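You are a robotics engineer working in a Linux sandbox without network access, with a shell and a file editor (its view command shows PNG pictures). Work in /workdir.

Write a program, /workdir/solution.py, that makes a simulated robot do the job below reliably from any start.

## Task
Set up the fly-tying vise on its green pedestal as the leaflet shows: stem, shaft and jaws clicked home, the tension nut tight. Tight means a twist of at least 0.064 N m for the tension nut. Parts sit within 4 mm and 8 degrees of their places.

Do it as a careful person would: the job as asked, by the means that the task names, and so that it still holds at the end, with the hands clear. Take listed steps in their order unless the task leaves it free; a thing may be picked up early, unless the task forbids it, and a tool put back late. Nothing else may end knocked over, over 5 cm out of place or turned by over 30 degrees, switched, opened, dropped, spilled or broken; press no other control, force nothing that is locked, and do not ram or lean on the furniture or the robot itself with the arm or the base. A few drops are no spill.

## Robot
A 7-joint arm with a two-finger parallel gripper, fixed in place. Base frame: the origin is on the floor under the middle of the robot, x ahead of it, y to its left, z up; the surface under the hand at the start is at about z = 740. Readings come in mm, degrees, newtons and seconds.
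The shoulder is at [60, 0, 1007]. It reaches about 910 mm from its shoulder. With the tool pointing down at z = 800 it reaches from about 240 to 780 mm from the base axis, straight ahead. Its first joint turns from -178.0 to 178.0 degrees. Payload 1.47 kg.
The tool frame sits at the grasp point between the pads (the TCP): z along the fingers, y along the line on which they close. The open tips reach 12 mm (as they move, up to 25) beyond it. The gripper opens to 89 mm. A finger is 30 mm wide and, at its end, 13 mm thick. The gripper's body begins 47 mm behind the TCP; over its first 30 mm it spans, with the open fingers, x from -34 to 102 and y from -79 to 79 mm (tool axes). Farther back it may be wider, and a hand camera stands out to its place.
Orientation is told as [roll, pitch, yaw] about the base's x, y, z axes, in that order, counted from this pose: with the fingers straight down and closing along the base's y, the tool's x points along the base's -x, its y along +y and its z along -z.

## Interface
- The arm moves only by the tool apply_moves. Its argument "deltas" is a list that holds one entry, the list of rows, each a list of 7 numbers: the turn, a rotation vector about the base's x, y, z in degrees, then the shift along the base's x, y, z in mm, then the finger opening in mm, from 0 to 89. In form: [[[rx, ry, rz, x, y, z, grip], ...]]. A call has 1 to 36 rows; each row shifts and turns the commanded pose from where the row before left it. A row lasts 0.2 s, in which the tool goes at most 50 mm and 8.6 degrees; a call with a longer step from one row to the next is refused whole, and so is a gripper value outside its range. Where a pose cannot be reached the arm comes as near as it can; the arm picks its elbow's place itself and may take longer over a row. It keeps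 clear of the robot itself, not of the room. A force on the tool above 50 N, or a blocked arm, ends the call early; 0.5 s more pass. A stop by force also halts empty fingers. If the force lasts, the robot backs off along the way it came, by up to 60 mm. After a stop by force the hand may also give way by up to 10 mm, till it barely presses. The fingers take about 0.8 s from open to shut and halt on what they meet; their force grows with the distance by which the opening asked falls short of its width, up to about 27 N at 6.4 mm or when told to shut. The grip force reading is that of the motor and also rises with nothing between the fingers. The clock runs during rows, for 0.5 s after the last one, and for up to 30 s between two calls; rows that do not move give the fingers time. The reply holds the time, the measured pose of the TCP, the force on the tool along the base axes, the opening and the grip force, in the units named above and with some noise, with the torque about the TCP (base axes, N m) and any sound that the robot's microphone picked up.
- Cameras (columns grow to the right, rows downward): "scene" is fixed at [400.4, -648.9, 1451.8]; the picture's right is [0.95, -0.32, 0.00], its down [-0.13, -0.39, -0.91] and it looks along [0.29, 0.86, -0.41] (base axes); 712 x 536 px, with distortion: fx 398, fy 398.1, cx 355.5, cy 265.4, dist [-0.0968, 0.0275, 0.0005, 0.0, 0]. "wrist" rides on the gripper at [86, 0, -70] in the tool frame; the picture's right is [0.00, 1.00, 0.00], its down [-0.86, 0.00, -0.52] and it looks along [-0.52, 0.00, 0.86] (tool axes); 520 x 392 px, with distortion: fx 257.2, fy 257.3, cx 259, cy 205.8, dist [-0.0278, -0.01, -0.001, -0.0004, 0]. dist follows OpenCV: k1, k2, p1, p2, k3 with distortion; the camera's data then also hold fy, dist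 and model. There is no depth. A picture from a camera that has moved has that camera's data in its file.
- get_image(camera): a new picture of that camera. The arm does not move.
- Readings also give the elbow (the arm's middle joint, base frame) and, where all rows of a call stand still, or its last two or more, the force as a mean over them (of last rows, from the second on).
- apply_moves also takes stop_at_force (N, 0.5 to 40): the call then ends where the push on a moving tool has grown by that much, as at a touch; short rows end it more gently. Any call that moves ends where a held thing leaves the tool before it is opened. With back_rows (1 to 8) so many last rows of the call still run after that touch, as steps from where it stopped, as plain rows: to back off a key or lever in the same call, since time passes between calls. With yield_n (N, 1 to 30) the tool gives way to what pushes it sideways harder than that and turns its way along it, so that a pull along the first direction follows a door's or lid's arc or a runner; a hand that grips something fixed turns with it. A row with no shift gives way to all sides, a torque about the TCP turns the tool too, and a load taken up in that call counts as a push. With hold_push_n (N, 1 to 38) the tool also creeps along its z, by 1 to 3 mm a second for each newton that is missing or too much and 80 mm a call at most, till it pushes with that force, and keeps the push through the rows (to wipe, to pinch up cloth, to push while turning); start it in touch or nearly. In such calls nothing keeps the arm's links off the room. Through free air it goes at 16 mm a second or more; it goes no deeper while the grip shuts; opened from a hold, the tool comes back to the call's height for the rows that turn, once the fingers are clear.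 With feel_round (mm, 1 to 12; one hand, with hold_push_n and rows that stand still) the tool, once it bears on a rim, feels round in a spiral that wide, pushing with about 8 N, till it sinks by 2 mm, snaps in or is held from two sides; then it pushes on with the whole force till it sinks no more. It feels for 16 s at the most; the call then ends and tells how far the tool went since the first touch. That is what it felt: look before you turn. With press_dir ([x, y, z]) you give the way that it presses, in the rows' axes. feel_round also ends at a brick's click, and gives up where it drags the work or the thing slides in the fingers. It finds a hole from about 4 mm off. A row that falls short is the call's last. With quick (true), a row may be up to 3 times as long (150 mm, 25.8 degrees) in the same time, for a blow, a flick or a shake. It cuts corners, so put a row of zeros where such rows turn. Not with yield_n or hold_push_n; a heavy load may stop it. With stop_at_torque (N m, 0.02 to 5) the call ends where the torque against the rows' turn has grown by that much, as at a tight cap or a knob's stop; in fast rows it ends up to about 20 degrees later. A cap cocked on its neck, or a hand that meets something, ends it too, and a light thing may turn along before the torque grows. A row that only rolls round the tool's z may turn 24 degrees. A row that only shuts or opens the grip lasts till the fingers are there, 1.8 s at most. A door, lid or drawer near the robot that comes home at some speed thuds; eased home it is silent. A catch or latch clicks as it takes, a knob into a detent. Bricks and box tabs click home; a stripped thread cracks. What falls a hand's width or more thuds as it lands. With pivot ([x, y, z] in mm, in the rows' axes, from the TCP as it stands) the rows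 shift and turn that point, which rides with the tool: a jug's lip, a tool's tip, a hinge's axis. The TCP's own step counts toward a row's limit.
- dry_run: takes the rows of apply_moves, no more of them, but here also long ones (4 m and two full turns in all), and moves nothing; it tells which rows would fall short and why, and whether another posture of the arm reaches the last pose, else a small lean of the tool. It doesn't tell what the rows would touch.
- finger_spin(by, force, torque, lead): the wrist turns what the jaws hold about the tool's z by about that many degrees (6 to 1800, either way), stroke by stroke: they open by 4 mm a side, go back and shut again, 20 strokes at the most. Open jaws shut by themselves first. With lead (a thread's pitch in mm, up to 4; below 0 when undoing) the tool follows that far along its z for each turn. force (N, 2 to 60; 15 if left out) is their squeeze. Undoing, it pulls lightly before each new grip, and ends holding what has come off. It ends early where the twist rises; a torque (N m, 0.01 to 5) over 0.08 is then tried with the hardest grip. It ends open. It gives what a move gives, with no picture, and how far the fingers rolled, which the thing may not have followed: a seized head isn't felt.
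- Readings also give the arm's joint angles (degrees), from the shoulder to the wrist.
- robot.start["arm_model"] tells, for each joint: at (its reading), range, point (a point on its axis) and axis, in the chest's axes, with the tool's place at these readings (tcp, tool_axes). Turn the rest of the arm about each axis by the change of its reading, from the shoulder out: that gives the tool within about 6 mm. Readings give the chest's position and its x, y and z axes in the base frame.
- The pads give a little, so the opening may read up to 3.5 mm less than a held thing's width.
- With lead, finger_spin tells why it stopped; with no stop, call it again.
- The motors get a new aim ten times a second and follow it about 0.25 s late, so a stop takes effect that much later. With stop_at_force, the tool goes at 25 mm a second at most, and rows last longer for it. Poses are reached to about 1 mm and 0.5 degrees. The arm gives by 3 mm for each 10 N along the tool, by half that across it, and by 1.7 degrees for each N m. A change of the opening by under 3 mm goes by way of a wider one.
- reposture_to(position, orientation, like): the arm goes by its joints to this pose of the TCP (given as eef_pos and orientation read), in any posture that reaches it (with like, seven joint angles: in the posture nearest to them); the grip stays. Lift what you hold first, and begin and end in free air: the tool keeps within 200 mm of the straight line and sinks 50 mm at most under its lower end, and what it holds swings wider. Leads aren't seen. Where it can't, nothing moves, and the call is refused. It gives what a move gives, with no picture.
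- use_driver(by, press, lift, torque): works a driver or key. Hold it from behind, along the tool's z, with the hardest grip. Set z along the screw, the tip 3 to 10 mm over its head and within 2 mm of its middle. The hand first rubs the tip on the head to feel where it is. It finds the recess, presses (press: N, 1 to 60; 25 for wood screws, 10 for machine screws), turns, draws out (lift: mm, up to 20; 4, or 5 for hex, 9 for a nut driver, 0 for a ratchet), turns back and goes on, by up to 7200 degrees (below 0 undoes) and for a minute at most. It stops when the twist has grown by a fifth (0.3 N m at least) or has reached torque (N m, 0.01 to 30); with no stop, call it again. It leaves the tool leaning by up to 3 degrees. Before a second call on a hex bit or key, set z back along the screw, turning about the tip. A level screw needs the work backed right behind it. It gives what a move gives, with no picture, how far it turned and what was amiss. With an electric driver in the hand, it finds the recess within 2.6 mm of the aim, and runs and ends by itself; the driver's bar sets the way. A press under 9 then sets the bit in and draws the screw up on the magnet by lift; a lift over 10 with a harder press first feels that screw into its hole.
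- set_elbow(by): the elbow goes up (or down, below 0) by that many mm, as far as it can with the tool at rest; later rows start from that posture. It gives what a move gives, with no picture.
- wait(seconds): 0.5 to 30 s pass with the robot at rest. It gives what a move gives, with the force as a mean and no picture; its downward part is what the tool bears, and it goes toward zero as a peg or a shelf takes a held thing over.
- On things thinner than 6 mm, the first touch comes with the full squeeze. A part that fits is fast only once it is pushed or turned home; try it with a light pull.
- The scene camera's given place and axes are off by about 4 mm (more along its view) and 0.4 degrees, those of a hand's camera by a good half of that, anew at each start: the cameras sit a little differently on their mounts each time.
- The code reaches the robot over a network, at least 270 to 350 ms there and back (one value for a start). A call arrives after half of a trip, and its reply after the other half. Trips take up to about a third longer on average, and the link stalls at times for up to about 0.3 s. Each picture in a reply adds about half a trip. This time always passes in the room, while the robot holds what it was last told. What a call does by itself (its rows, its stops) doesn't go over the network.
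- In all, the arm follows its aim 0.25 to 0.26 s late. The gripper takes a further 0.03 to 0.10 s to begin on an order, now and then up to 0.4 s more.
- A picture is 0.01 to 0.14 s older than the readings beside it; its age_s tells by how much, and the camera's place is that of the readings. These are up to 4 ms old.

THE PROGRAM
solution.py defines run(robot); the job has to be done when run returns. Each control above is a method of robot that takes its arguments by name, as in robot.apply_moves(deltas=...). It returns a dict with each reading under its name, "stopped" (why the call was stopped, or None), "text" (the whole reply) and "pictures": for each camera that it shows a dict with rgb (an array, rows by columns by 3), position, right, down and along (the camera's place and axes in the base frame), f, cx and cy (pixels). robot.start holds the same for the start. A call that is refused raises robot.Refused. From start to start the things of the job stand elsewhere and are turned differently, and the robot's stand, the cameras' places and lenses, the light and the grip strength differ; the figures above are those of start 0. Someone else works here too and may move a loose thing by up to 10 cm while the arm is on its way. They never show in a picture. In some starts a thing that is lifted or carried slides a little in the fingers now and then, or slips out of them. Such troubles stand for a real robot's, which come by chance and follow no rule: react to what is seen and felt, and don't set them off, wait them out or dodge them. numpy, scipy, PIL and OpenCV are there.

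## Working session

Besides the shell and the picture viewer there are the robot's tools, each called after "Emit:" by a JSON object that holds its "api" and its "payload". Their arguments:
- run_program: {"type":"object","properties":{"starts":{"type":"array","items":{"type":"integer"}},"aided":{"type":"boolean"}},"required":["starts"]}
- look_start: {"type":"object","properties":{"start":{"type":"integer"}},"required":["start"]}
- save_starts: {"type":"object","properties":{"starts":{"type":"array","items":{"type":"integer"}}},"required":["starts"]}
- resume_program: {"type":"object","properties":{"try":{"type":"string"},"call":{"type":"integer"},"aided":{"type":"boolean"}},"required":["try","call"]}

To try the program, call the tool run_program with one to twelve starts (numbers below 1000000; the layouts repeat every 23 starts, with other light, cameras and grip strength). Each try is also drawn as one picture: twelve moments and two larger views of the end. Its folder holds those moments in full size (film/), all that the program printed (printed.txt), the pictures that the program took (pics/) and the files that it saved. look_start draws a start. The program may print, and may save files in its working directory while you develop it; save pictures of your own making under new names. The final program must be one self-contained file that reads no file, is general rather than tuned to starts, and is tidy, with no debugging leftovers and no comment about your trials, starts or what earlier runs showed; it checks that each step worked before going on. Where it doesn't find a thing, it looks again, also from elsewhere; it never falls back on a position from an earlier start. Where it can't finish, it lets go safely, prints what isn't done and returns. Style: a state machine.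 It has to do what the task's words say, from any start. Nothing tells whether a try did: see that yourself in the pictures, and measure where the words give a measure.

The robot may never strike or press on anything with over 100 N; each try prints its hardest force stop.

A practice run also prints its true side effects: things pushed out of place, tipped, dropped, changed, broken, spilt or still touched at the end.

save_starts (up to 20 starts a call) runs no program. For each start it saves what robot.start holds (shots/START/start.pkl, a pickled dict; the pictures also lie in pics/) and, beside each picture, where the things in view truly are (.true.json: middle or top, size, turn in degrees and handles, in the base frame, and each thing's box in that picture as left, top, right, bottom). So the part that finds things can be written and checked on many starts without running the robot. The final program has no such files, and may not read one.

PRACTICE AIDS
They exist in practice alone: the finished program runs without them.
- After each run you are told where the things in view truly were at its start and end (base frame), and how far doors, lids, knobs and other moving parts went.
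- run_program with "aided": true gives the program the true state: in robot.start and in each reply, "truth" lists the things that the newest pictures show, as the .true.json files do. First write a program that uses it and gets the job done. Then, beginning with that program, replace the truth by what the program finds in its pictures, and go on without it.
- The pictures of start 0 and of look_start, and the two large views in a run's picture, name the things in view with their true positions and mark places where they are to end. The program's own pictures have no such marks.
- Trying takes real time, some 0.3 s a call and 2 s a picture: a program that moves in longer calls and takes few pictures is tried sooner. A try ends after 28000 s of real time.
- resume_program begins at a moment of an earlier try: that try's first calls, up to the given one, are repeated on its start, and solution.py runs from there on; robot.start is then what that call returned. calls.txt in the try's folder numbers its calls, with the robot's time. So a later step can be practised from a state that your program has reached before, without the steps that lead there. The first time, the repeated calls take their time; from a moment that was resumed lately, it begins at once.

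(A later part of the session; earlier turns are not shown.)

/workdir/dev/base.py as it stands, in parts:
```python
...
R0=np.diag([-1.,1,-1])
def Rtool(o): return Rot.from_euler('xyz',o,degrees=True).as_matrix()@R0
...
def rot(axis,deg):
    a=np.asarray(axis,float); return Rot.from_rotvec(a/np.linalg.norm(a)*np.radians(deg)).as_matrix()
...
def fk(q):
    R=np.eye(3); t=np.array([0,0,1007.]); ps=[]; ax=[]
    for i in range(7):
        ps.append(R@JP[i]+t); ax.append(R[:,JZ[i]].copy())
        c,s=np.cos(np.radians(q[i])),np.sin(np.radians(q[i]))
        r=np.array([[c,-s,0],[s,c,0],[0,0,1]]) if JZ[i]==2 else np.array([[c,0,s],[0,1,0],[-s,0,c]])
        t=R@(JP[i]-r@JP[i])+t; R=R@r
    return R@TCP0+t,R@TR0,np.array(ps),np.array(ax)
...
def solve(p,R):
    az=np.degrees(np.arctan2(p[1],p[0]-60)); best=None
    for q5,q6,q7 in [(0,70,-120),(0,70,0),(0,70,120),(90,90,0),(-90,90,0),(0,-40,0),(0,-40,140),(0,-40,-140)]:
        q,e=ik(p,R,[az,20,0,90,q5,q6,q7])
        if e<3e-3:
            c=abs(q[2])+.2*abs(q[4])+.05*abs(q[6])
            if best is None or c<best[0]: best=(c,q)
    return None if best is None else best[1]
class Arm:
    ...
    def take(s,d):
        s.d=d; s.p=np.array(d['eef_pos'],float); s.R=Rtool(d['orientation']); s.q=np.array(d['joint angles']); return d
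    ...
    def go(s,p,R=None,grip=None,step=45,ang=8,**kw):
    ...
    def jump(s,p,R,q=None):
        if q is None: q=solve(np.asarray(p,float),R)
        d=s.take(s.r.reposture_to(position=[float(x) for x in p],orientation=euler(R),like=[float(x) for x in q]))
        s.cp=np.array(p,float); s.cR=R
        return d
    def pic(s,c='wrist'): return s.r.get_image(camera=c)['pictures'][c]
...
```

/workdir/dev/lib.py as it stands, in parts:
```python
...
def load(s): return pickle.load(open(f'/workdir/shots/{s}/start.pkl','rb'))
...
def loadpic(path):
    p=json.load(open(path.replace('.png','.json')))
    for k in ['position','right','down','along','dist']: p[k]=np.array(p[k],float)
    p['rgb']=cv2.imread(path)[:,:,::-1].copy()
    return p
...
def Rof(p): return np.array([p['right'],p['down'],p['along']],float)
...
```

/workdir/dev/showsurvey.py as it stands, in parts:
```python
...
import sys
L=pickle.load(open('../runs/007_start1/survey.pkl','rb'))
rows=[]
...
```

```bash
cd /workdir
mkdir -p src; cat > src/a_geom.py <<'E'
import cv2
import numpy as np
from scipy.spatial.transform import Rotation

# ---------------------------------------------------------------------------
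# Geometry. Lengths are in mm, angles in degrees, poses are 4 x 4 matrices.
# ---------------------------------------------------------------------------

X, Y, Z = np.eye(3)


def vec(*values):
    return np.array(values, float)


def norm(v):
    return float(np.linalg.norm(v))


def unit(v):
    v = np.asarray(v, float)
    return v / np.maximum(np.linalg.norm(v, axis=-1, keepdims=True), 1e-12)


def wrap(angle):
    return (angle + 180.0) % 360.0 - 180.0


def heading(angle):
    return vec(np.cos(np.radians(angle)), np.sin(np.radians(angle)), 0)


def bearing(v):
    return float(np.degrees(np.arctan2(v[1], v[0])))


def angle_between(a, b):
    return float(np.degrees(np.arccos(np.clip(unit(a) @ unit(b), -1, 1))))


def rotation(rotvec):
    return cv2.Rodrigues(np.radians(np.asarray(rotvec, float)))[0]


def rotvec(matrix):
    return np.degrees(Rotation.from_matrix(matrix[:3, :3]).as_rotvec())


def pose(position=(0, 0, 0), axes=None):
    result = np.eye(4)
    result[:3, 3] = position
    if axes is not None:
        result[:3, :3] = axes
    return result


def shift(*offset):
    return pose(offset[0] if len(offset) == 1 else offset)


def turn(axis, angle, about=(0, 0, 0)):
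    axes = rotation(unit(axis) * angle)
    return pose(np.asarray(about, float) - axes @ about, axes)


def inverse(at):
    return pose(-at[:3, :3].T @ at[:3, 3], at[:3, :3].T)


def apply(at, points):
    return np.asarray(points, float) @ at[:3, :3].T + at[:3, 3]


def frame(z_axis, x_hint=None):
    """Axes with the given z, and with x as near to the hint as can be."""
    z_axis = unit(z_axis)
    if x_hint is None:
        x_hint = X if abs(z_axis[0]) < 0.9 else Y
    x_axis = unit(x_hint - z_axis * (z_axis @ x_hint))
    return np.array([x_axis, np.cross(z_axis, x_axis), z_axis]).T


def blend(first, second, share):
    axes = rotation(rotvec(second @ inverse(first)) * share) @ first[:3, :3]
    return pose(first[:3, 3] * (1 - share) + second[:3, 3] * share, axes)


def gap(first, second):
    """Distance and angle between two poses."""
    return norm(first[:3, 3] - second[:3, 3]), norm(rotvec(second @ inverse(first)))


def stations(length, spacing):
    count = max(1, int(length / spacing + 0.637))
    return (np.arange(count) + 0.5) / count


class Shape:
    """A rigid thing: edges to match in pictures, convex solids that hide
    them, and points on its surface for keeping clear of it."""

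    def __init__(self, spacing=1.5):
        self.spacing = spacing
        self.creases = np.zeros((0, 6))    # point, tangent
        self.rounds = np.zeros((0, 8))     # centre, axis, radius, slope
        self.solids = []                   # planes as rows [normal, offset]
        self.cloud = np.zeros((0, 3))

    def line(self, start, end):
        start, end = vec(*start), vec(*end)
        points = start + np.outer(stations(norm(end - start), self.spacing), end - start)
        tangents = np.tile(unit(end - start), (len(points), 1))
        self.creases = np.vstack([self.creases, np.c_[points, tangents]])
        return self

    def loop(self, corners):
        for k, corner in enumerate(corners):
            self.line(corners[k - 1], corner)
        return self

    def square(self, centre, axis, side):
        u, v, _ = frame(axis).T * side / 2
        return self.loop([vec(*centre) + a * u + b * v for a, b in ((1, 1), (1, -1), (-1, -1), (-1, 1))])

    def circle(self, centre, axis, radius):
        u, v, _ = frame(axis).T
        phase = 2 * np.pi * stations(2 * np.pi * radius, self.spacing)[:, None]
        points = vec(*centre) + radius * (u * np.cos(phase) + v * np.sin(phase))
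        self.creases = np.vstack([self.creases, np.c_[points, v * np.cos(phase) - u * np.sin(phase)]])
        return self

    def box(self, centre, size, edges=True, at=np.eye(4)):
        centre, half, axes = apply(at, centre), vec(*size) / 2, at[:3, :3].T
        normals = np.vstack([axes, -axes])
        self.solids.append(np.c_[normals, normals @ centre + np.r_[half, half]])
        grid = np.stack(np.meshgrid(*[np.linspace(-h, h, int(h / 3) + 2) for h in half]), -1).reshape(-1, 3)
        grid = grid[(np.abs(grid) > half - 1e-6).any(1)]
        self.cloud = np.vstack([self.cloud, centre + grid @ axes])
        u = axes * half[:, None]
        for k in range(3 if edges else 0):
            for a, b in ((1, 1), (1, -1), (-1, -1), (-1, 1)):
                middle = centre + a * u[k - 1] + b * u[k - 2]
                self.line(middle - u[k], middle + u[k])
        return self

    def rod(self, start, end, radius, end_radius=None, rims="", edges=True):
        """A cylinder or cone; rims names its sharp ends, 's' and 'e'."""
        start, end = vec(*start), vec(*end)
        end_radius = radius if end_radius is None else end_radius
        length, axis = norm(end - start), unit(end - start)
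        slope = (end_radius - radius) / length
        if edges:
            along = stations(length, self.spacing) * length
            rows = np.c_[start + np.outer(along, axis), np.tile(axis, (len(along), 1)),
                         radius + slope * along, np.full(len(along), slope)]
            self.rounds = np.vstack([self.rounds, rows])
        u, v, _ = frame(axis).T
        phase = np.arange(16)[:, None] * np.pi / 8
        spokes = u * np.cos(phase) + v * np.sin(phase)
        normals = unit(spokes - slope * axis)
        sides = np.c_[normals, (normals * (start + 0.98 * radius * spokes)).sum(1)]
        self.solids.append(np.vstack([sides, np.r_[axis, axis @ end], np.r_[-axis, -axis @ start]]))
        for s in np.linspace(0, length, int(length / 6) + 2):
            ring = spokes[::2 if radius > 3 else 4] * (radius + slope * s)
            self.cloud = np.vstack([self.cloud, start + axis * s + ring])
        if "s" in rims:
            self.circle(start, axis, radius)
        if "e" in rims:
            self.circle(end, axis, end_radius)
        return self

    def tube(self, start, end, radius, bore):
        self.rod(start, end, radius, rims="se")
        axis = vec(*end) - start
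        return self.circle(start, axis, bore).circle(end, axis, bore)

    def add(self, other, at=np.eye(4)):
        axes = at[:3, :3]
        self.creases = np.vstack([self.creases, np.c_[apply(at, other.creases[:, :3]), other.creases[:, 3:] @ axes.T]])
        self.rounds = np.vstack([self.rounds, np.c_[apply(at, other.rounds[:, :3]), other.rounds[:, 3:6] @ axes.T,
                                                    other.rounds[:, 6:]]])
        for planes in other.solids:
            normals = planes[:, :3] @ axes.T
            self.solids.append(np.c_[normals, planes[:, 3] + normals @ at[:3, 3]])
        self.cloud = np.vstack([self.cloud, apply(at, other.cloud)])
        return self

    def edges(self, eye):
        """Points and tangents of the creases and of the outlines seen from eye."""
        centre, axis = self.rounds[:, :3], self.rounds[:, 3:6]
        radius, slope = self.rounds[:, 6:7], self.rounds[:, 7:8]
        along = ((eye - centre) * axis).sum(1, keepdims=True)
        across = eye - centre - along * axis
        cos = (radius + slope * along) / np.maximum(np.linalg.norm(across, axis=1, keepdims=True), 1e-6)
        exists = np.abs(cos[:, 0]) < 0.9
        cos = np.clip(cos, -1, 1)
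        u = unit(across)
        v = np.cross(axis, u) * np.sqrt(1 - cos ** 2)
        spokes = [u * cos + v, u * cos - v]
        points = np.vstack([self.creases[:, :3]] + [centre + radius * s for s in spokes])
        tangents = np.vstack([self.creases[:, 3:]] + [unit(axis + slope * s) for s in spokes])
        return points, tangents, np.r_[np.ones(len(self.creases), bool), exists, exists]

    def hides(self, points, eye, grow=-0.1):
        """Which of the points the solids hide from eye."""
        hidden = np.zeros(len(points), bool)
        for planes in self.solids:
            outside = points @ planes[:, :3].T - planes[:, 3] - grow
            rate = (planes[:, :3] @ eye - planes[:, 3] - grow) - outside
            crossing = -outside / np.where(np.abs(rate) < 1e-9, 1e-9, rate)
            enters = np.where(rate < -1e-9, crossing, 0).max(1)
            leaves = np.where(rate >= -1e-9, crossing, 1).min(1)
            hidden |= np.maximum(enters, 0) < np.minimum(leaves, 1)
        return hidden

    def distance(self, points):
        """A lower bound on how far each point is outside the solids."""
        result = np.full(len(points), 1e6)
        for planes in self.solids:
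            result = np.minimum(result, (points @ planes[:, :3].T - planes[:, 3]).max(1))
        return result
E
cat > dev/dimfit.py <<'E'
import sys; sys.path.insert(0,'/workdir/src')
from a_geom import *
import pickle
from lib import Kof,Rof
def campose(p):
    return pose(p['position'],Rotation.from_matrix(Rof(p).T).as_matrix())
def projc(p,c,df=0):
    x=c[:,0]/c[:,2];y=c[:,1]/c[:,2];k1,k2,p1,p2,k3=p['dist'];r=x*x+y*y
    g=1+k1*r+k2*r*r+k3*r**3
    return np.c_[(p['f']+df)*(x*g+2*p1*x*y+p2*(r+2*x*x))+p['cx'],(p['fy']+df)*(y*g+p1*(r+2*y*y)+2*p2*x*y)+p['cy']]
def prep(p):
    if 'img' not in p: p['img']=cv2.GaussianBlur(np.sqrt(p['rgb'].astype(np.float32)+4)*16,(0,0),.6)
    return p['img']
def peaks(p,uv,n,K):
    img=prep(p); s=np.arange(-K-1,K+1.01,.5); t=np.c_[-n[:,1],n[:,0]]
    prof=0
    for o in(-1,0,1):
        m=(uv[:,None]+o*t[:,None]+s[None,:,None]*n[:,None]).astype(np.float32)
        prof=prof+cv2.remap(img,m[...,0],m[...,1],cv2.INTER_CUBIC,borderMode=cv2.BORDER_REPLICATE)/3
    g=np.linalg.norm(prof[:,2:]-prof[:,:-2],axis=2); s=s[2:-2]
    a,b,c=g[:,:-2],g[:,1:-1],g[:,2:]
    pk=(b>a)&(b>=c); off=s+.25*(a-c)/np.minimum(a-2*b+c,-1e-6)
    w=np.where(pk,b*b/(b*b+100),0)*(.3+.7*b/(b.max(1,keepdims=True)+1e-6))
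    return np.where(pk,off,0),w
def twist(v): return pose(v[:3],rotation(v[3:6]))
class Prob:
    """objs: name -> dict(fn, dims, free, at, dof, pics)"""
    def __init__(s,objs,cal=None,fitcal=True): s.o=objs; s.cal=np.zeros(7) if cal is None else cal.copy(); s.fitcal=fitcal
    def uv(s,sh,at,p,cal,full=False):
        C=campose(p)@twist(cal); M=inverse(C)@at; eye=inverse(M)[:3,3]
        P,T,ok=sh.edges(eye); c=apply(M,P); uv=projc(p,c,cal[6])
        if not full: return uv
        t=projc(p,apply(M,P+.1*T),cal[6])-uv; ln=np.linalg.norm(t,axis=1)/(.1*p['f']/c[:,2]); t=unit(t)
        ok=ok&~sh.hides(P,eye)&(c[:,2]>20)&(uv[:,0]>5)&(uv[:,0]<514)&(uv[:,1]>5)&(uv[:,1]<386)&(ln>.25)&(np.hypot(c[:,0],c[:,1])<1.3*c[:,2])
        ok&=~((uv[:,1]>245)&(np.abs(uv[:,0]-259)>85))
        return uv,np.c_[-t[:,1],t[:,0]],ok
    def step(s,K,sig,dims=True):
        cols=7; idx={}
        for n,o in s.o.items():
            fr=o['free'] if dims else []
            idx[n]=(cols,fr); cols+=len(o['dof'])+len(fr)
        Js=[];Os=[];Ws=[];tags=[]
        for n,o in s.o.items():
            c0,fr=idx[n]; sh=o['fn'](**o['dims']); shs=[o['fn'](**{**o['dims'],k:o['dims'][k]+1e-4}) for k in fr]
            for p in o['pics']:
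                uv,nn,ok=s.uv(sh,o['at'],p,s.cal,True)
                if ok.sum()<3: continue
                J=np.zeros((ok.sum(),cols)); d=lambda u:(((u-uv)*nn).sum(1)/1e-4)[ok]
                if s.fitcal:
                    for k in range(7): J[:,k]=d(s.uv(sh,o['at'],p,s.cal+np.eye(7)[k]*1e-4))
                for j,k in enumerate(o['dof']): J[:,c0+j]=d(s.uv(sh,o['at']@twist(np.eye(6)[k]*1e-4),p,s.cal))
                for j,x in enumerate(shs):
                    u=s.uv(x,o['at'],p,s.cal)
                    if len(u)==len(uv): J[:,c0+len(o['dof'])+j]=d(u)
                off,w=peaks(p,uv[ok],nn[ok],K); Js.append(J);Os.append(off);Ws.append(w);tags+= [n]*len(J)
        J=np.vstack(Js);O=np.vstack(Os);W=np.vstack(Ws);x=np.zeros(cols);tags=np.array(tags)
        for it in range(12):
            r=O-(J@x)[:,None]; L=W*np.exp(-r*r/2/sig**2); L=L/(L.sum(1,keepdims=True)+.1)
            w=L.sum(1); x=np.linalg.solve(J.T@(J*w[:,None])+np.eye(cols)*.5,J.T@(L*O).sum(1))
        s.cal+=x[:7]
        for n,o in s.o.items():
            c0,fr=idx[n]; v=np.zeros(6); v[o['dof']]=x[c0:c0+len(o['dof'])]; o['at']=o['at']@twist(v)
            for j,k in enumerate(fr): o['dims'][k]+=x[c0+len(o['dof'])+j]
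            m=tags==n; o['score']=(W*np.exp(-r*r/2/.7**2))[m].max(1).mean(); o['rms']=np.sqrt((L*r*r)[m].sum()/L[m].sum())
    def run(s,sched,dims=True):
        for K,sig in sched: s.step(K,sig,dims)
    def report(s):
        print('cal',s.cal.round(2))
        for n,o in s.o.items(): print(n,o['at'][:3,3].round(1),Rotation.from_matrix(o['at'][:3,:3]).as_euler('xyz',degrees=True).round(1),'sc %.2f rms %.2f'%(o['score'],o['rms']),' '.join('%s=%.2f'%(k,o['dims'][k]) for k in o['free']))
    def draw(s,names,fn='v.png',S=400,maxn=4):
        rows=[]
        for n in names:
            o=s.o[n]; sh=o['fn'](**o['dims']); ims=[]
            for p in o['pics'][:maxn]:
                uv,nn,ok=s.uv(sh,o['at'],p,s.cal,True); uv=uv[ok]
                if len(uv)<3: continue
                c=(uv.max(0)+uv.min(0))/2; k=S/((uv.max(0)-uv.min(0)).max()+20)
                M=np.array([[-k,0,S/2+k*c[0]],[0,-k,S/2+k*c[1]]]); im=cv2.warpAffine(p['rgb'][:,:,::-1].copy(),M,(S,S),flags=cv2.INTER_CUBIC)
                im=(255*(im/255.)**.75).astype(np.uint8)
                for u in uv@M[:,:2].T+M[:,2]: cv2.circle(im,(int(u[0]*8),int(u[1]*8)),7,(0,255,0),-1,cv2.LINE_AA,3)
                ims.append(im)
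            while len(ims)<maxn: ims.append(np.zeros((S,S,3),np.uint8))
            rows.append(np.hstack(ims))
        cv2.imwrite(fn,np.vstack(rows))
def at(x,y,z,yaw=0): return shift(x,y,z)@turn(Z,yaw)
E
cat > dev/fit1.py <<'E'
from dimfit import *
L=pickle.load(open('../runs/007_start1/survey.pkl','rb'))
pics=lambda *ns:[l[1] for l in L if l[0] in ns]
def ped(h,sx,sy,s,top,hole,p1,p2,py,pr,ph,rx,ry,ro,ri,rh,L,W):
    m=Shape(2); m.box((0,0,h/2),(L,W,h),edges=False)
    m.box((sx,sy,(h+top)/2),(s,s,top-h)).square((sx,sy,top),Z,hole)
    for x in(p1,p2): m.rod((x,py,h),(x,py,ph),pr,rims='s').rod((x,py,ph),(x,py,ph+1.5),pr,pr-1.3,edges=False,rims='e')
    m.tube((rx,ry,h),(rx,ry,rh),ro,ri)
    m.spacing=5; m.loop([(L/2,W/2,h-1),(L/2,-W/2,h-1),(-L/2,-W/2,h-1),(-L/2,W/2,h-1)])
    return m
def tube(r,b,h): return Shape().tube((0,0,0),(0,0,h),r,b)
def spool(r,b,h,t,f): return Shape().tube((0,0,h-f),(0,0,h),r,b).tube((0,0,0),(0,0,f),r,b).rod((0,0,f),(0,0,h-f),t)
def funnel(r,b,h,t,k,b2): return Shape().rod((0,0,k),(0,0,h),r,rims='se').circle((0,0,h),Z,b).rod((0,0,0),(0,0,k),t,rims='s')
def O(fn,at_,pics,dof,fixed=(),**d): return dict(fn=fn,at=at_,pics=pics,dof=dof,dims=d,free=[k for k in d if k not in fixed])
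if __name__=='__main__':
    objs=dict(
    collar=O(tube,at(60,395,740),pics('collar'),[0,1,2],r=10,b=5.5,h=10),
    sleeve=O(tube,at(382,302,740),pics('sleeve'),[0,1,2],r=7.5,b=5,h=16),
    washer=O(tube,at(687,-1,748),pics('washer'),[0,1,2],r=9,b=4.3,h=4),
    spool=O(spool,at(109,578,740),pics('spool'),[0,1,2],r=10,b=3.3,h=29,t=9.3,f=2),
    cup=O(tube,at(696,139,748),pics('cup'),[0,1,2],r=9,b=7,h=32),
    nut=O(tube,at(597,22,756),pics('nut'),[0,1,2],r=10,b=3.3,h=10),
    funnel=O(funnel,at(463,118,740),pics('funnel'),[0,1,2],('b2',),r=10,b=8.5,h=36,t=6.5,k=24,b2=6),
    )
    P=Prob(objs); P.run([(14,6),(12,4),(8,3),(6,2),(4,1.3)],False); P.run([(4,1.2),(3,.8),(3,.7)]); P.report()
    objs['ped']=O(ped,at(545,237,740,-135),pics('ped','sock'),[0,1,2,5],h=16,sx=51,sy=20,s=22,top=38,hole=11,p1=15,p2=-22,py=-35,pr=2.5,ph=34,rx=-65,ry=-35,ro=12,ri=9.5,rh=22,L=170,W=110)
    P2=Prob({'ped':objs['ped']},P.cal,False); P2.run([(16,8),(14,6),(12,4),(8,3),(6,2),(4,1.3),(3,.8)]);  P.run([(3,.7)]*2); P.report(); P.draw(['ped','funnel'])
    np.save('cal1.npy',P.cal)
E
cd dev; time python3 fit1.py
```

```text
cal [ 1.90e+00 -6.60e-01 -1.00e-02 -1.32e+00 -9.00e-02 -1.10e-01 -1.59e+01]
collar [ 61.1 395.4 741.9] [0. 0. 0.] sc 0.47 rms 0.74 r=10.89 b=5.32 h=9.92
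sleeve [383.2 302.3 740.9] [0. 0. 0.] sc 0.45 rms 0.73 r=8.27 b=5.19 h=15.83
washer [688.   -1.4 750.3] [0. 0. 0.] sc 0.48 rms 0.72 r=10.12 b=4.73 h=3.15
spool [109.7 578.  744. ] [0. 0. 0.] sc 0.62 rms 0.69 r=11.34 b=3.25 h=27.22 t=10.58 f=1.58
cup [697.3 139.9 748.2] [0. 0. 0.] sc 0.48 rms 0.76 r=9.49 b=9.11 h=33.24
nut [597.2  22.7 757.9] [0. 0. 0.] sc 0.38 rms 0.66 r=10.88 b=3.85 h=10.04
funnel [464.4 117.3 741.6] [0. 0. 0.] sc 0.39 rms 0.77 r=10.32 b=10.16 h=36.69 t=7.17 k=25.01
cal [ 1.6  -1.75  1.12 -0.97 -0.04  0.01 -9.59]
collar [ 61.1 395.4 741.5] [0. 0. 0.] sc 0.46 rms 0.76 r=10.58 b=5.14 h=9.58
sleeve [383.2 302.3 740.6] [0. 0. 0.] sc 0.46 rms 0.73 r=8.01 b=5.05 h=15.32
washer [688.   -1.4 749.8] [0. 0. 0.] sc 0.51 rms 0.68 r=9.85 b=4.65 h=3.11
spool [109.8 577.9 744. ] [0. 0. 0.] sc 0.61 rms 0.70 r=11.06 b=3.13 h=26.46 t=10.25 f=1.64
cup [697.4 139.8 748.1] [0. 0. 0.] sc 0.46 rms 0.78 r=9.10 b=8.83 h=32.27
nut [597.3  22.5 757.4] [0. 0. 0.] sc 0.36 rms 0.73 r=10.50 b=3.74 h=9.85
funnel [464.3 117.3 741.7] [0. 0. 0.] sc 0.40 rms 0.78 r=10.04 b=9.88 h=35.47 t=6.95 k=24.18
ped [546.4 236.5 741.4] [   0.     0.  -135.2] sc 0.48 rms 0.72 h=15.79 sx=49.93 sy=17.82 s=21.64 top=37.21 hole=10.25 p1=19.03 p2=-20.24 py=-31.41 pr=-0.01 ph=35.66 rx=-65.46 ry=-32.27 ro=11.64 ri=11.69 rh=22.72 L=167.56 W=105.85
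real	0m3.731s
user	0m5.451s
sys	0m0.260s
```

View /workdir/dev/v.png

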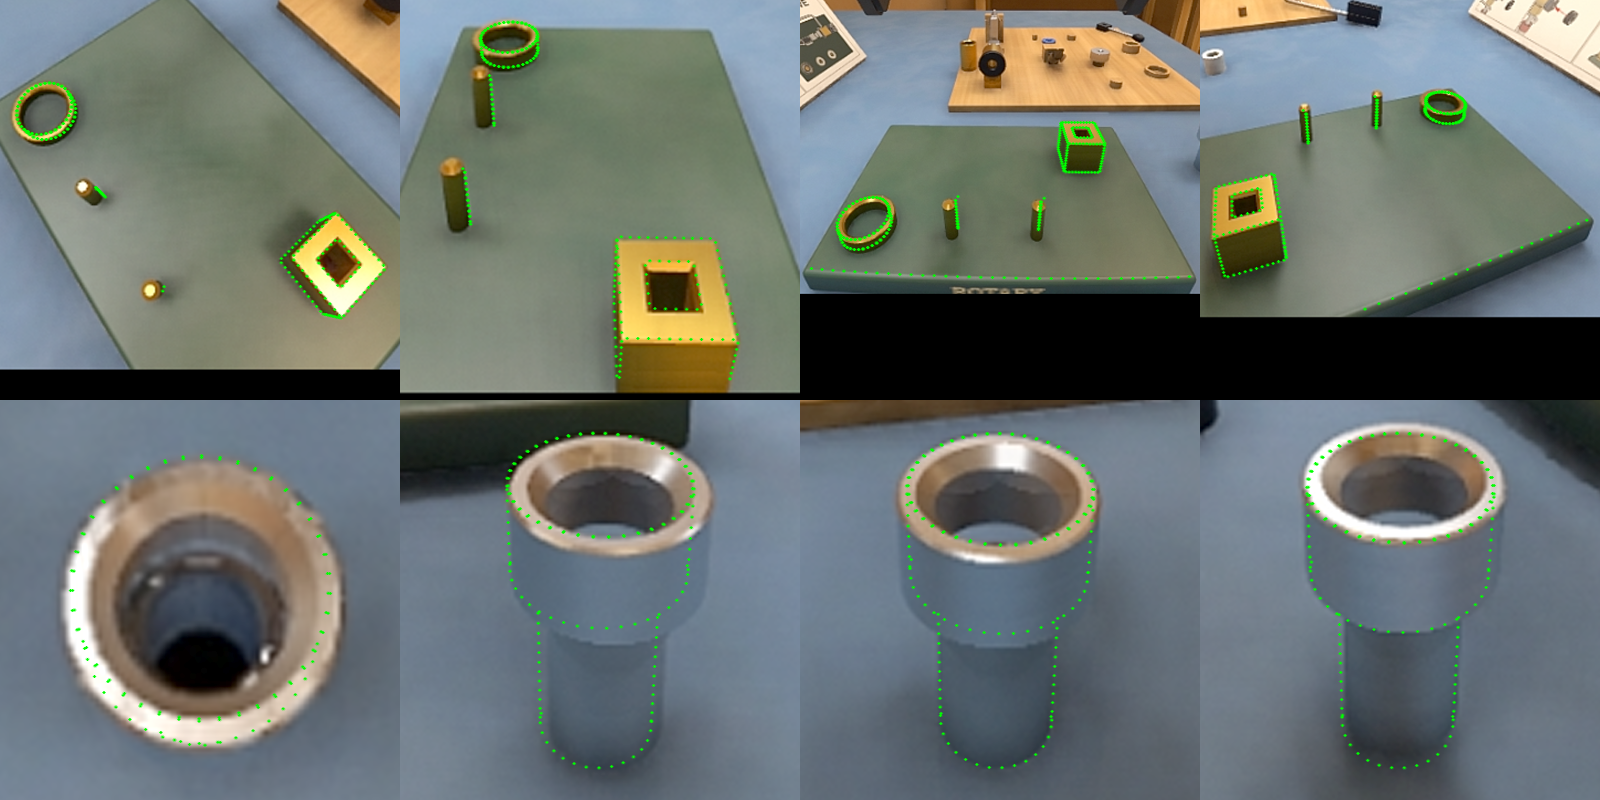

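```bash
cd /workdir/dev; cat > fit2.py <<'E'
from fit1 import *
from scipy.optimize import least_squares
def search(sh,A,p,rng=16):
    P=Prob({}); uv,nn,ok=P.uv(sh,A,p,np.zeros(7),True); uv,nn=uv[ok],nn[ok]
    img=prep(p); gx=cv2.Sobel(img,-1,1,0,scale=1/8); gy=cv2.Sobel(img,-1,0,1,scale=1/8)
    d=np.stack(np.meshgrid(*[np.arange(-rng,rng,.5)]*2),-1).reshape(-1,2)
    m=(uv[None]+d[:,None]).astype(np.float32)
    g=cv2.remap(gx,m[...,0],m[...,1],1)*nn[None,:,0:1]+cv2.remap(gy,m[...,0],m[...,1],1)*nn[None,:,1:2]
    g=np.linalg.norm(g,axis=2); s=(g/(g+15)).mean(1); return d[s.argmax()]
obs=[]
D=dict(collar=(tube(10,5.5,10),at(60,395,740),10),sleeve=(tube(7.5,5,16),at(382,302,740),16),washer=(tube(9,4.5,3.5),at(687,-1,748),3.5),spool=(spool(10,3.3,29,9.3,2),at(109,578,740),29),cup=(tube(9,7,32),at(696,139,748),32),nut=(tube(10,3.5,10),at(597,22,756),10),funnel=(funnel(10,8.5,36,6.5,24,6),at(463,118,740),36))
for k,(n,(sh,A,h)) in enumerate(D.items()):
    for i,l in enumerate(L):
        if l[0]!=n: continue
        p=l[1]; d=search(sh,A,p); X0=apply(A,[[0,0,h*.7]]); c=apply(inverse(campose(p)),X0)
        obs.append((k,i,p,projc(p,c)[0]+d,X0[0])); print(n,i,d,c[0,2].round(),(p['position']-(l[2]+l[3]@[86,0,-70])).round(1),p['age_s'])
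def res(x):
    return np.concatenate([projc(p,apply(inverse(campose(p)@twist(x[:6])),[X0+x[6+3*k:9+3*k]]))[0]-uv for k,i,p,uv,X0 in obs]+[x[:3]/3,x[3:6]/.5])
r=least_squares(res,np.zeros(6+21)); print(r.x[:6].round(2),r.x[6:].reshape(-1,3).round(1)); print(r.fun[:-6].reshape(-1,2).round(1).tolist())
E
python3 fit2.py
```

```text
collar 66 [-5.5  3. ] 133.0 [ 3.   0.3 -0.6] 0.028
collar 67 [-2.   2.5] 115.0 [-1.3  0.3  0.8] 0.05
collar 68 [-1.5  6. ] 113.0 [0.6 0.9 1.8] 0.032
collar 69 [-1.5  1. ] 117.0 [ 0.  -0.7  0.9] 0.022
collar 70 [-1.   3.5] 114.0 [ 0.6 -0.7  0.4] 0.026
sleeve 40 [-8.  3.] 129.0 [ 1.2 -2.7  0.6] 0.036
sleeve 41 [-5.5  3. ] 111.0 [0.4 0.  0.7] 0.024
sleeve 42 [-2.5  4. ] 108.0 [ 0.4 -0.7  1.8] 0.048
sleeve 43 [-6.5  3. ] 108.0 [0.2 1.3 0.4] 0.03
sleeve 44 [-1.  -0.5] 109.0 [ 1.1  0.1 -0.5] 0.041
washer 29 [-5.5  0. ] 108.0 [ 0.7 -1.5 -1. ] 0.022
washer 30 [-1.   5.5] 109.0 [-1.   0.4  1.7] 0.02
washer 31 [-5.  3.] 106.0 [ 0.1  0.7 -0. ] 0.025
spool 71 [-6.5  0. ] 122.0 [ 1.2 -1.3 -1.8] 0.045
spool 72 [-5.5  5. ] 102.0 [ 0.5 -0.1  2. ] 0.036
spool 73 [-1.  2.] 250.0 [0.8 1.2 1.5] 0.028
spool 74 [-2.5  1. ] 253.0 [1.3 0.8 2. ] 0.028
cup 32 [-4.  3.] 91.0 [ 1.9 -0.6  0.1] 0.023
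cup 33 [0. 2.] 91.0 [ 0.8 -0.4  1.1] 0.029
cup 34 [-10.   3.] 91.0 [ 0.5 -0.1 -1.1] 0.053
nut 16 [-4.5  7.5] 116.0 [ 1.9 -1.7 -0.2] 0.047
nut 17 [0. 3.] 90.0 [-0.9  1.7 -1.1] 0.051
nut 18 [-4.   3.5] 90.0 [ 1.1 -1.1 -0.4] 0.033
nut 19 [-5.5  6.5] 89.0 [ 1.1  2.1 -0.2] 0.033
nut 20 [-1.5  4. ] 95.0 [-0.5 -1.2  0.1] 0.038
funnel 35 [-5.5  3. ] 117.0 [-0.2 -0.5  1.7] 0.027
funnel 36 [-11.   3.] 92.0 [ 1.8 -1.3  1.1] 0.021
funnel 37 [-1.5  5. ] 92.0 [ 0.6 -0.3  0.1] 0.05
funnel 38 [-6.5  5. ] 94.0 [ 0.4 -0.1  1.8] 0.042
funnel 39 [0.  6.5] 96.0 [0.7 0.1 2.8] 0.03
[ 1.15  0.05 -5.09 -0.28  0.27 -0.27] [[ 0.7  0.   0.6]
 [ 1.2 -0.1 -0.1]
 [ 0.6 -0.8 -0.1]
 [ 0.8 -0.9  1.9]
 [ 1.5  0.8 -0.7]
 [ 0.2  0.2  0.6]
 [ 0.8 -1.1  1. ]]
[[1.2, -0.2], [-2.6, 0.3], [-2.1, -1.5], [-1.5, 0.8], [-0.6, 0.2], [3.8, 1.2], [-0.5, -0.0], [0.2, 0.0], [1.1, -2.2], [0.3, 1.9], [-0.0, 2.9], [-1.7, -1.5], [0.1, -1.5], [0.9, 2.0], [0.3, -0.6], [-2.1, 0.2], [1.4, 0.2], [-0.0, 1.2], [0.8, -0.2], [1.4, -1.0], [1.7, -4.2], [-3.9, 2.0], [1.0, 1.1], [0.6, -1.7], [-2.5, -0.5], [-0.1, 1.8], [3.6, 1.6], [-1.8, 2.6], [1.3, -2.5], [-0.2, -2.1]]
```

```bash
cd /workdir/dev; cat > fit3.py <<'E'
import io,contextlib
with contextlib.redirect_stdout(io.StringIO()):
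    from fit2 import *
from lib import load
from base import Rtool,fk
D=np.array([l[3].T@(l[1]['position']-l[2]) for l in L]); print('tool frame',D.mean(0).round(2),D.std(0).round(2))
A=np.array([rotvec(l[3].T@campose(l[1])[:3,:3]) for l in L]); print(A.mean(0),A.std(0))
print([ (Rtool(load(s)['orientation']).T@(load(s)['pictures']['wrist']['position']-load(s)['eef_pos'])).round(1).tolist() for s in range(8)])
M=pose(D.mean(0),rotation(A.mean(0)))
F=np.array([fk(l[4])[0]-l[2] for l in L]); print('fk-eef',F.mean(0),F.std(0))
F2=np.array([apply(pose(*fk(l[4])[:2])@M,[0,0,0])-l[1]['position'] for l in L]); print('fk-pic',F2.mean(0),F2.std(0))
for name,cp in [('pic',lambda i:campose(L[i][1])),('eef',lambda i:pose(L[i][2],L[i][3])@M),('fk',lambda i:pose(*fk(L[i][4])[:2])@M),('eefpos,picrot',lambda i:pose(L[i][2],campose(L[i][1])[:3,:3]@M[:3,:3].T)@M),('fkpos,picrot',lambda i:pose(fk(L[i][4])[0],campose(L[i][1])[:3,:3]@M[:3,:3].T)@M)]:
    C={i:cp(i) for k,i,p,uv,X0 in obs}
    def res(x):
        return np.concatenate([projc(p,apply(inverse(C[i]@twist(x[:6])),[X0+x[6+3*k:9+3*k]]))[0]-uv for k,i,p,uv,X0 in obs]+[x[:3]/3,x[3:6]/.5]+[x[6:]/.5])
    r=least_squares(res,np.zeros(6+21)); print(name,r.x[:6].round(2),r.fun[:60].std())
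E
python3 fit3.py
```

```text
tool frame [ 85.43  -0.31 -70.35] [0.86 1.04 1.09]
[-24.36782528 -24.3673393   87.58731225] [0.09788324 0.10809461 0.08009014]
[[86.8, -0.3, -69.0], [83.3, -0.5, -70.6], [86.2, 0.8, -70.6], [86.6, -1.2, -71.8], [86.8, -0.8, -70.4], [84.8, -0.7, -70.4], [86.3, -0.5, -71.6], [85.9, -0.7, -71.8]]
fk-eef [ 0.06977835  0.15928792 -0.05156746] [0.67623046 0.61674773 0.59469872]
fk-pic [-0.3270051   0.29126478  0.01021425] [0.89139221 0.78029597 0.92944415]
pic [ 1.08 -0.08 -4.47 -0.14  0.32 -0.23] 1.7430730786938051
eef [ 2.25  0.08 -5.64 -0.22 -0.13 -0.4 ] 1.1897775686808303
fk [ 2.05 -0.21 -3.93 -0.2   0.   -0.35] 1.1663013602704975
eefpos,picrot [ 2.08  0.19 -5.8  -0.19 -0.05 -0.36] 1.1736206372598128
fkpos,picrot [ 1.94 -0.26 -3.71 -0.18  0.07 -0.35] 1.1388633824959746
```

```bash
cd /workdir; cat dev/base.py > solution.py; cat >> solution.py <<'E'
def run(robot):
    a=Arm(robot); rng=np.random.default_rng(0)
    R=rot(Z,90)@R0; P=np.array([523,187+60,820.]); log=[]
    a.jump(P+[0,0,80],R); a.go(P)
    def rec(tag):
        d=a.take(robot.wait(seconds=.5)); log.append((tag,a.cp.copy(),a.p,a.R,a.q,np.array(d['elbow']),a.pic()))
    for i in range(3): rec('rest')
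    for i in range(8): a.go(a.cp+[.15,0,0]); rec('tiny')
    for i in range(14): a.go(P+rng.uniform(-1.5,1.5,3)*[1,1,0]); rec('small')
    for i in range(12): a.go(P+[0,0,40]); a.go(P); rec('big')
    for i in range(12): a.go(P+[0,0,10]); a.go(P,step=1); rec('slow')
    for i in range(10): a.jump(P+[-80,50,150],rot(Z,40)@R); a.jump(P,R); rec('jump')
    pickle.dump(log,open('log.pkl','wb'))
E
```

```text
(no output)
```

Emit:
{"api": "run_program", "payload": {"starts": [1], "aided": true}}

```text
start 1: the program ran to its end; ended at 252 s after 210 calls; force stops 0; side effects: none; picture: runs/012_start1/film.png
truly, at the start (base frame, mm): vise pedestal middle [545.0, 237.0, 759.0], turned -135.0 degrees; thread spool middle [175.0, 629.0, 754.0], turned -150.0 degrees; thread spool middle [109.0, 578.0, 754.0], turned -67.0 degrees; stacker cup middle [696.0, 139.0, 764.0], turned 168.0 degrees; stacker funnel middle [463.0, 118.0, 758.0], turned 6.0 degrees; stop collar middle [60.0, 395.0, 745.0], turned -35.0 degrees; bobbin cradle middle [341.0, 209.0, 784.0], turned -32.0 degrees; spacer sleeve middle [382.0, 302.0, 748.0], turned 158.0 degrees; sight plate arm middle [401.0, 468.0, 756.0], turned -174.0 degrees; sight plate middle [303.0, 535.0, 779.0], turned -46.0 degrees; vise head middle [647.0, 148.0, 769.0], turned -134.0 degrees; friction washer middle [687.0, -1.0, 750.0], turned 45.0 degrees; crank handle middle [632.0, -114.0, 752.0], turned 85.0 degrees; vise stem middle [243.0, 582.0, 824.0], turned -46.0 degrees; rotary shaft middle [740.0, 58.0, 770.0], turned -134.0 degrees; tension nut middle [597.0, 22.0, 761.0], turned -44.0 degrees
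truly, at the end (base frame, mm): vise pedestal middle [545.0, 237.0, 759.0], turned -135.0 degrees; thread spool middle [175.0, 629.0, 754.0], turned -150.0 degrees; thread spool middle [109.0, 578.0, 754.0], turned -67.0 degrees; stacker cup middle [696.0, 139.0, 764.0], turned 168.0 degrees; stacker funnel middle [463.0, 118.0, 758.0], turned 6.0 degrees; stop collar middle [60.0, 395.0, 745.0], turned -35.0 degrees; bobbin cradle middle [341.0, 209.0, 784.0], turned -32.0 degrees; spacer sleeve middle [382.0, 302.0, 748.0], turned 158.0 degrees; sight plate arm middle [401.0, 468.0, 756.0], turned -174.0 degrees; sight plate middle [303.0, 535.0, 779.0], turned -46.0 degrees; vise head middle [647.0, 148.0, 769.0], turned -134.0 degrees; crank handle middle [632.0, -114.0, 752.0], turned 85.0 degrees; vise stem middle [243.0, 582.0, 824.0], turned -46.0 degrees; rotary shaft middle [740.0, 58.0, 770.0], turned -134.0 degrees; head parts board middle [650.0, 27.0, 764.0], turned -44.0 degrees; leaflet middle [758.0, 429.0, 873.0], turned -48.0 degrees
```

```bash
cd /workdir/dev; cat > noise.py <<'E'
from fit1 import *
from base import fk,Rtool
import glob
G=pickle.load(open(glob.glob('../runs/012*/log.pkl')[0],'rb'))
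M=pose([85.5,0,-70.3],rotation([-24.368,-24.367,87.587]))
def sock(): return Shape(1).box((0,0,-11),(22,22,22)).square((0,0,0),Z,10.5)
out=[];A=at(523,187,778,-135)
for tag,cp,p,R,q,el,pic in G:
    cam=pose(cp,R)@M; pp=dict(pic,position=cam[:3,3],right=cam[:3,0],down=cam[:3,1],along=cam[:3,2])
    o=dict(fn=sock,at=A,pics=[pp],dof=[0,1],dims={},free=[]); P=Prob({'s':o},np.array([2,0,-4.,-.2,0,-.35,0]),False)
    P.run([(12,5),(8,3),(6,2),(4,1.3),(3,.8),(3,.7)])
    out.append(np.r_[-(o['at'][:2,3]-[523,187]),(p-cp),(fk(q)[0]-cp),pic['position']-cam[:3,3],o['score']])
out=np.array(out); tags=np.array([g[0] for g in G]); out[:,:2]-=out[:,:2].mean(0)
np.set_printoptions(linewidth=200,suppress=True,precision=2)
print('true(2) eef(3) fk(3) pic(3)'); print(out[:15])
for t in ['small','big','slow','jump']:
    o=out[tags==t]; print(t,'sd',o.std(0),'eef-true',(o[:,2:4]-o[:,:2]).std(0),'fk-true',(o[:,5:7]-o[:,:2]).std(0),'pic-true',(o[:,8:10]-o[:,:2]).std(0))
E
python3 noise.py
```

```text
true(2) eef(3) fk(3) pic(3)
[[ 0.79  0.08  0.8   0.5  -0.1   0.31  0.71 -0.33  0.55 -1.22 -0.15  0.73]
 [ 0.88  0.07  0.8   0.6  -0.1   0.4   0.53 -0.33  0.43 -1.22 -0.25  0.73]
 [ 0.79  0.09  0.8   0.5  -0.1   0.4   0.53 -0.33  0.55 -1.22 -0.15  0.74]
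 [ 0.73  0.07  0.65  0.5  -0.1   0.16  0.71 -0.33  0.28 -1.22 -0.15  0.74]
 [ 0.58  0.08  0.5   0.5  -0.1   0.01  0.71 -0.33  0.13 -1.22 -0.15  0.74]
 [ 0.43  0.07  0.35  0.6  -0.1  -0.14  0.71 -0.33 -0.02 -1.22 -0.25  0.74]
 [ 0.29  0.08  0.2   0.5  -0.1  -0.29  0.71 -0.33 -0.17 -1.22 -0.15  0.73]
 [ 0.12  0.27 -0.65 -1.6   0.8   0.01 -0.36  0.46  1.08 -0.62  1.35  0.76]
 [-0.1   0.25 -0.8  -1.6   0.8  -0.14 -0.36  0.46  1.05 -0.72  1.35  0.75]
 [-0.27  0.26 -0.95 -1.6   0.9  -0.29 -0.36  0.46  0.9  -0.72  1.35  0.76]
 [-0.42  0.27 -1.1  -1.6   0.8  -0.44 -0.36  0.46  0.75 -0.62  1.35  0.76]
 [-0.02  0.44 -0.11 -0.81  0.3  -0.33 -0.05  0.22  0.92 -0.43  1.25  0.77]
 [-0.79  0.03 -1.55 -0.94 -0.8  -1.26 -0.01  0.51  0.28 -0.96  0.25  0.77]
 [-0.43 -0.04 -0.52 -0.29  0.   -0.46  0.61  0.85 -0.47 -0.51  0.25  0.73]
 [ 0.39 -0.62  0.69 -0.75  0.6   0.05 -0.75  0.7   1.24 -0.17  1.45  0.74]]
small sd [0.45 0.46 0.84 0.47 0.69 0.55 0.46 0.66 0.9  1.01 0.85 0.02] eef-true [0.58 0.41] fk-true [0.29 0.33] pic-true [0.78 0.83]
big sd [0.91 1.15 1.13 1.28 0.85 0.99 1.05 0.67 0.8  1.47 0.99 0.03] eef-true [0.58 0.59] fk-true [0.38 0.36] pic-true [0.48 0.69]
slow sd [0.34 0.38 0.57 0.73 0.65 0.3  0.43 0.55 0.41 0.58 0.66 0.01] eef-true [0.6  0.64] fk-true [0.29 0.25] pic-true [0.33 0.65]
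jump sd [0.19 0.15 0.68 0.94 0.52 0.38 0.29 0.28 0.76 0.79 0.83 0.01] eef-true [0.65 0.92] fk-true [0.28 0.28] pic-true [0.81 0.78]
```

```bash
cd /workdir
cd dev; python3 - <<'E'
s=open('dimfit.py').read()
s=s.replace("C=campose(p)@twist(cal);","C=shift(p.get('d',np.zeros(3))+dp)@p['cam']@twist(cal);").replace("def uv(s,sh,at,p,cal,full=False)","def uv(s,sh,at,p,cal,full=False,dp=np.zeros(3))")
s=s.replace("        Js=[];Os=[]","        pidx={}\n        for o in s.o.values():\n            for p in o['pics']:\n                if id(p) not in pidx: pidx[id(p)]=(cols,p); cols+=3; p.setdefault('d',np.zeros(3))\n        Js=[];Os=[]")
s=s.replace("for k in range(7): J[:,k]","for k in range(6): J[:,k]")
s=s.replace("                for j,x in enumerate(shs):","                for k in range(3): J[:,pidx[id(p)][0]+k]=d(s.uv(sh,o['at'],p,s.cal,dp=np.eye(3)[k]*1e-4))\n                for j,x in enumerate(shs):")
s=s.replace("        for it in range(12):","        pr=np.full(cols,.5); pb=np.zeros(cols); k=6*sig*sig\n        pr[:6]=k/np.array([2,2,3,.25,.25,.25])**2; pb[:6]=-pr[:6]*s.cal[:6]*s.fitcal\n        for c,p in pidx.values(): pr[c:c+3]=k/.25**2; pb[c:c+3]=-pr[c]*p['d']\n        for it in range(12):")
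s=s.replace("np.eye(cols)*.5,J.T@(L*O).sum(1))","np.diag(pr),J.T@(L*O).sum(1)+pb)")
s=s.replace("        s.cal+=x[:7]","        s.cal+=x[:7]\n        for c,p in pidx.values(): p['d']=p['d']+x[c:c+3]")
s+='''
from base import fk
MOUNT=pose([85.5,0,-70.3],rotation([-24.368,-24.367,87.587]))
def fuse(pic,p,R,q):
    c=campose(pic)@inverse(MOUNT); f=pose(*fk(q)[:2]); w=np.array([1/.29**2,1/.6**2,1/.75**2]); w/=w.sum()
    pic['cam']=pose(w@np.array([f[:3,3],p,c[:3,3]]),blend(c,f,.5)[:3,:3])@MOUNT
    return pic
'''
open('dimfit.py','w').write(s)
s=open('fit1.py').read()
s=s.replace("pics=lambda","for l in L: fuse(*l[1:])\npics=lambda").replace("P=Prob(objs);","P=Prob(objs,np.array([2,0,-4.,-.2,0,-.35,0]));").replace("(14,6),(12,4),(8,3),(6,2)","(6,2),(6,2)")
s=s.replace("sx=51,sy=20","sx=50,sy=18").replace("p1=15,p2=-22,py=-35","p1=17,p2=-22,py=-34").replace("rx=-65,ry=-35","rx=-65,ry=-34").replace("P2.run([(16,8),(14,6),(12,4),(8,3),(6,2),(4,1.3),(3,.8)])","P2.run([(8,3),(6,2)],False); P2.run([(6,2),(4,1.3),(3,.8)])")
open('fit1.py','w').write(s)
E
python3 fit1.py
```

```text
cal [ 1.84 -0.98  0.27 -0.09 -0.19  0.    0.  ]
collar [ 60.4 395.2 740.7] [0. 0. 0.] sc 0.84 rms 0.34 r=10.52 b=5.58 h=9.60
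sleeve [382.4 302.5 741.2] [0. 0. 0.] sc 0.74 rms 0.36 r=7.82 b=4.86 h=14.82
washer [688.1  -1.1 749.5] [0. 0. 0.] sc 0.77 rms 0.49 r=9.69 b=4.16 h=2.91
spool [108.9 578.1 743.1] [0. 0. 0.] sc 0.79 rms 0.44 r=10.78 b=3.17 h=26.24 t=9.95 f=-0.02
cup [696.4 140.1 750. ] [0. 0. 0.] sc 0.57 rms 0.65 r=9.16 b=8.18 h=30.73
nut [597.5  22.6 758. ] [0. 0. 0.] sc 0.68 rms 0.44 r=10.47 b=3.73 h=9.71
funnel [463.7 117.7 742.2] [0. 0. 0.] sc 0.61 rms 0.49 r=10.59 b=8.71 h=34.02 t=6.84 k=22.67
cal [ 1.87 -0.84 -1.31 -0.2  -0.22  0.13  0.  ]
collar [ 60.4 395.2 740.4] [0. 0. 0.] sc 0.85 rms 0.32 r=10.67 b=5.66 h=9.73
sleeve [382.4 302.5 740.8] [0. 0. 0.] sc 0.74 rms 0.36 r=7.94 b=4.95 h=15.01
washer [688.1  -1.1 749.2] [0. 0. 0.] sc 0.77 rms 0.49 r=9.84 b=4.23 h=2.96
spool [108.8 578.1 742.9] [0. 0. 0.] sc 0.80 rms 0.42 r=10.94 b=3.19 h=26.56 t=10.10 f=-0.00
cup [696.4 140.1 749.5] [0. 0. 0.] sc 0.57 rms 0.64 r=9.32 b=8.33 h=31.20
nut [597.4  22.7 757.6] [0. 0. 0.] sc 0.67 rms 0.44 r=10.66 b=3.79 h=9.88
funnel [463.7 117.7 741.7] [0. 0. 0.] sc 0.61 rms 0.49 r=10.76 b=8.86 h=34.52 t=6.96 k=22.96
ped [545.4 237.  741.1] [   0.     0.  -135.1] sc 0.71 rms 0.52 h=16.59 sx=49.74 sy=17.98 s=21.58 top=37.49 hole=10.69 p1=17.86 p2=-21.92 py=-33.43 pr=2.86 ph=33.69 rx=-60.83 ry=-31.29 ro=11.32 ri=11.27 rh=23.37 L=167.44 W=105.69
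```

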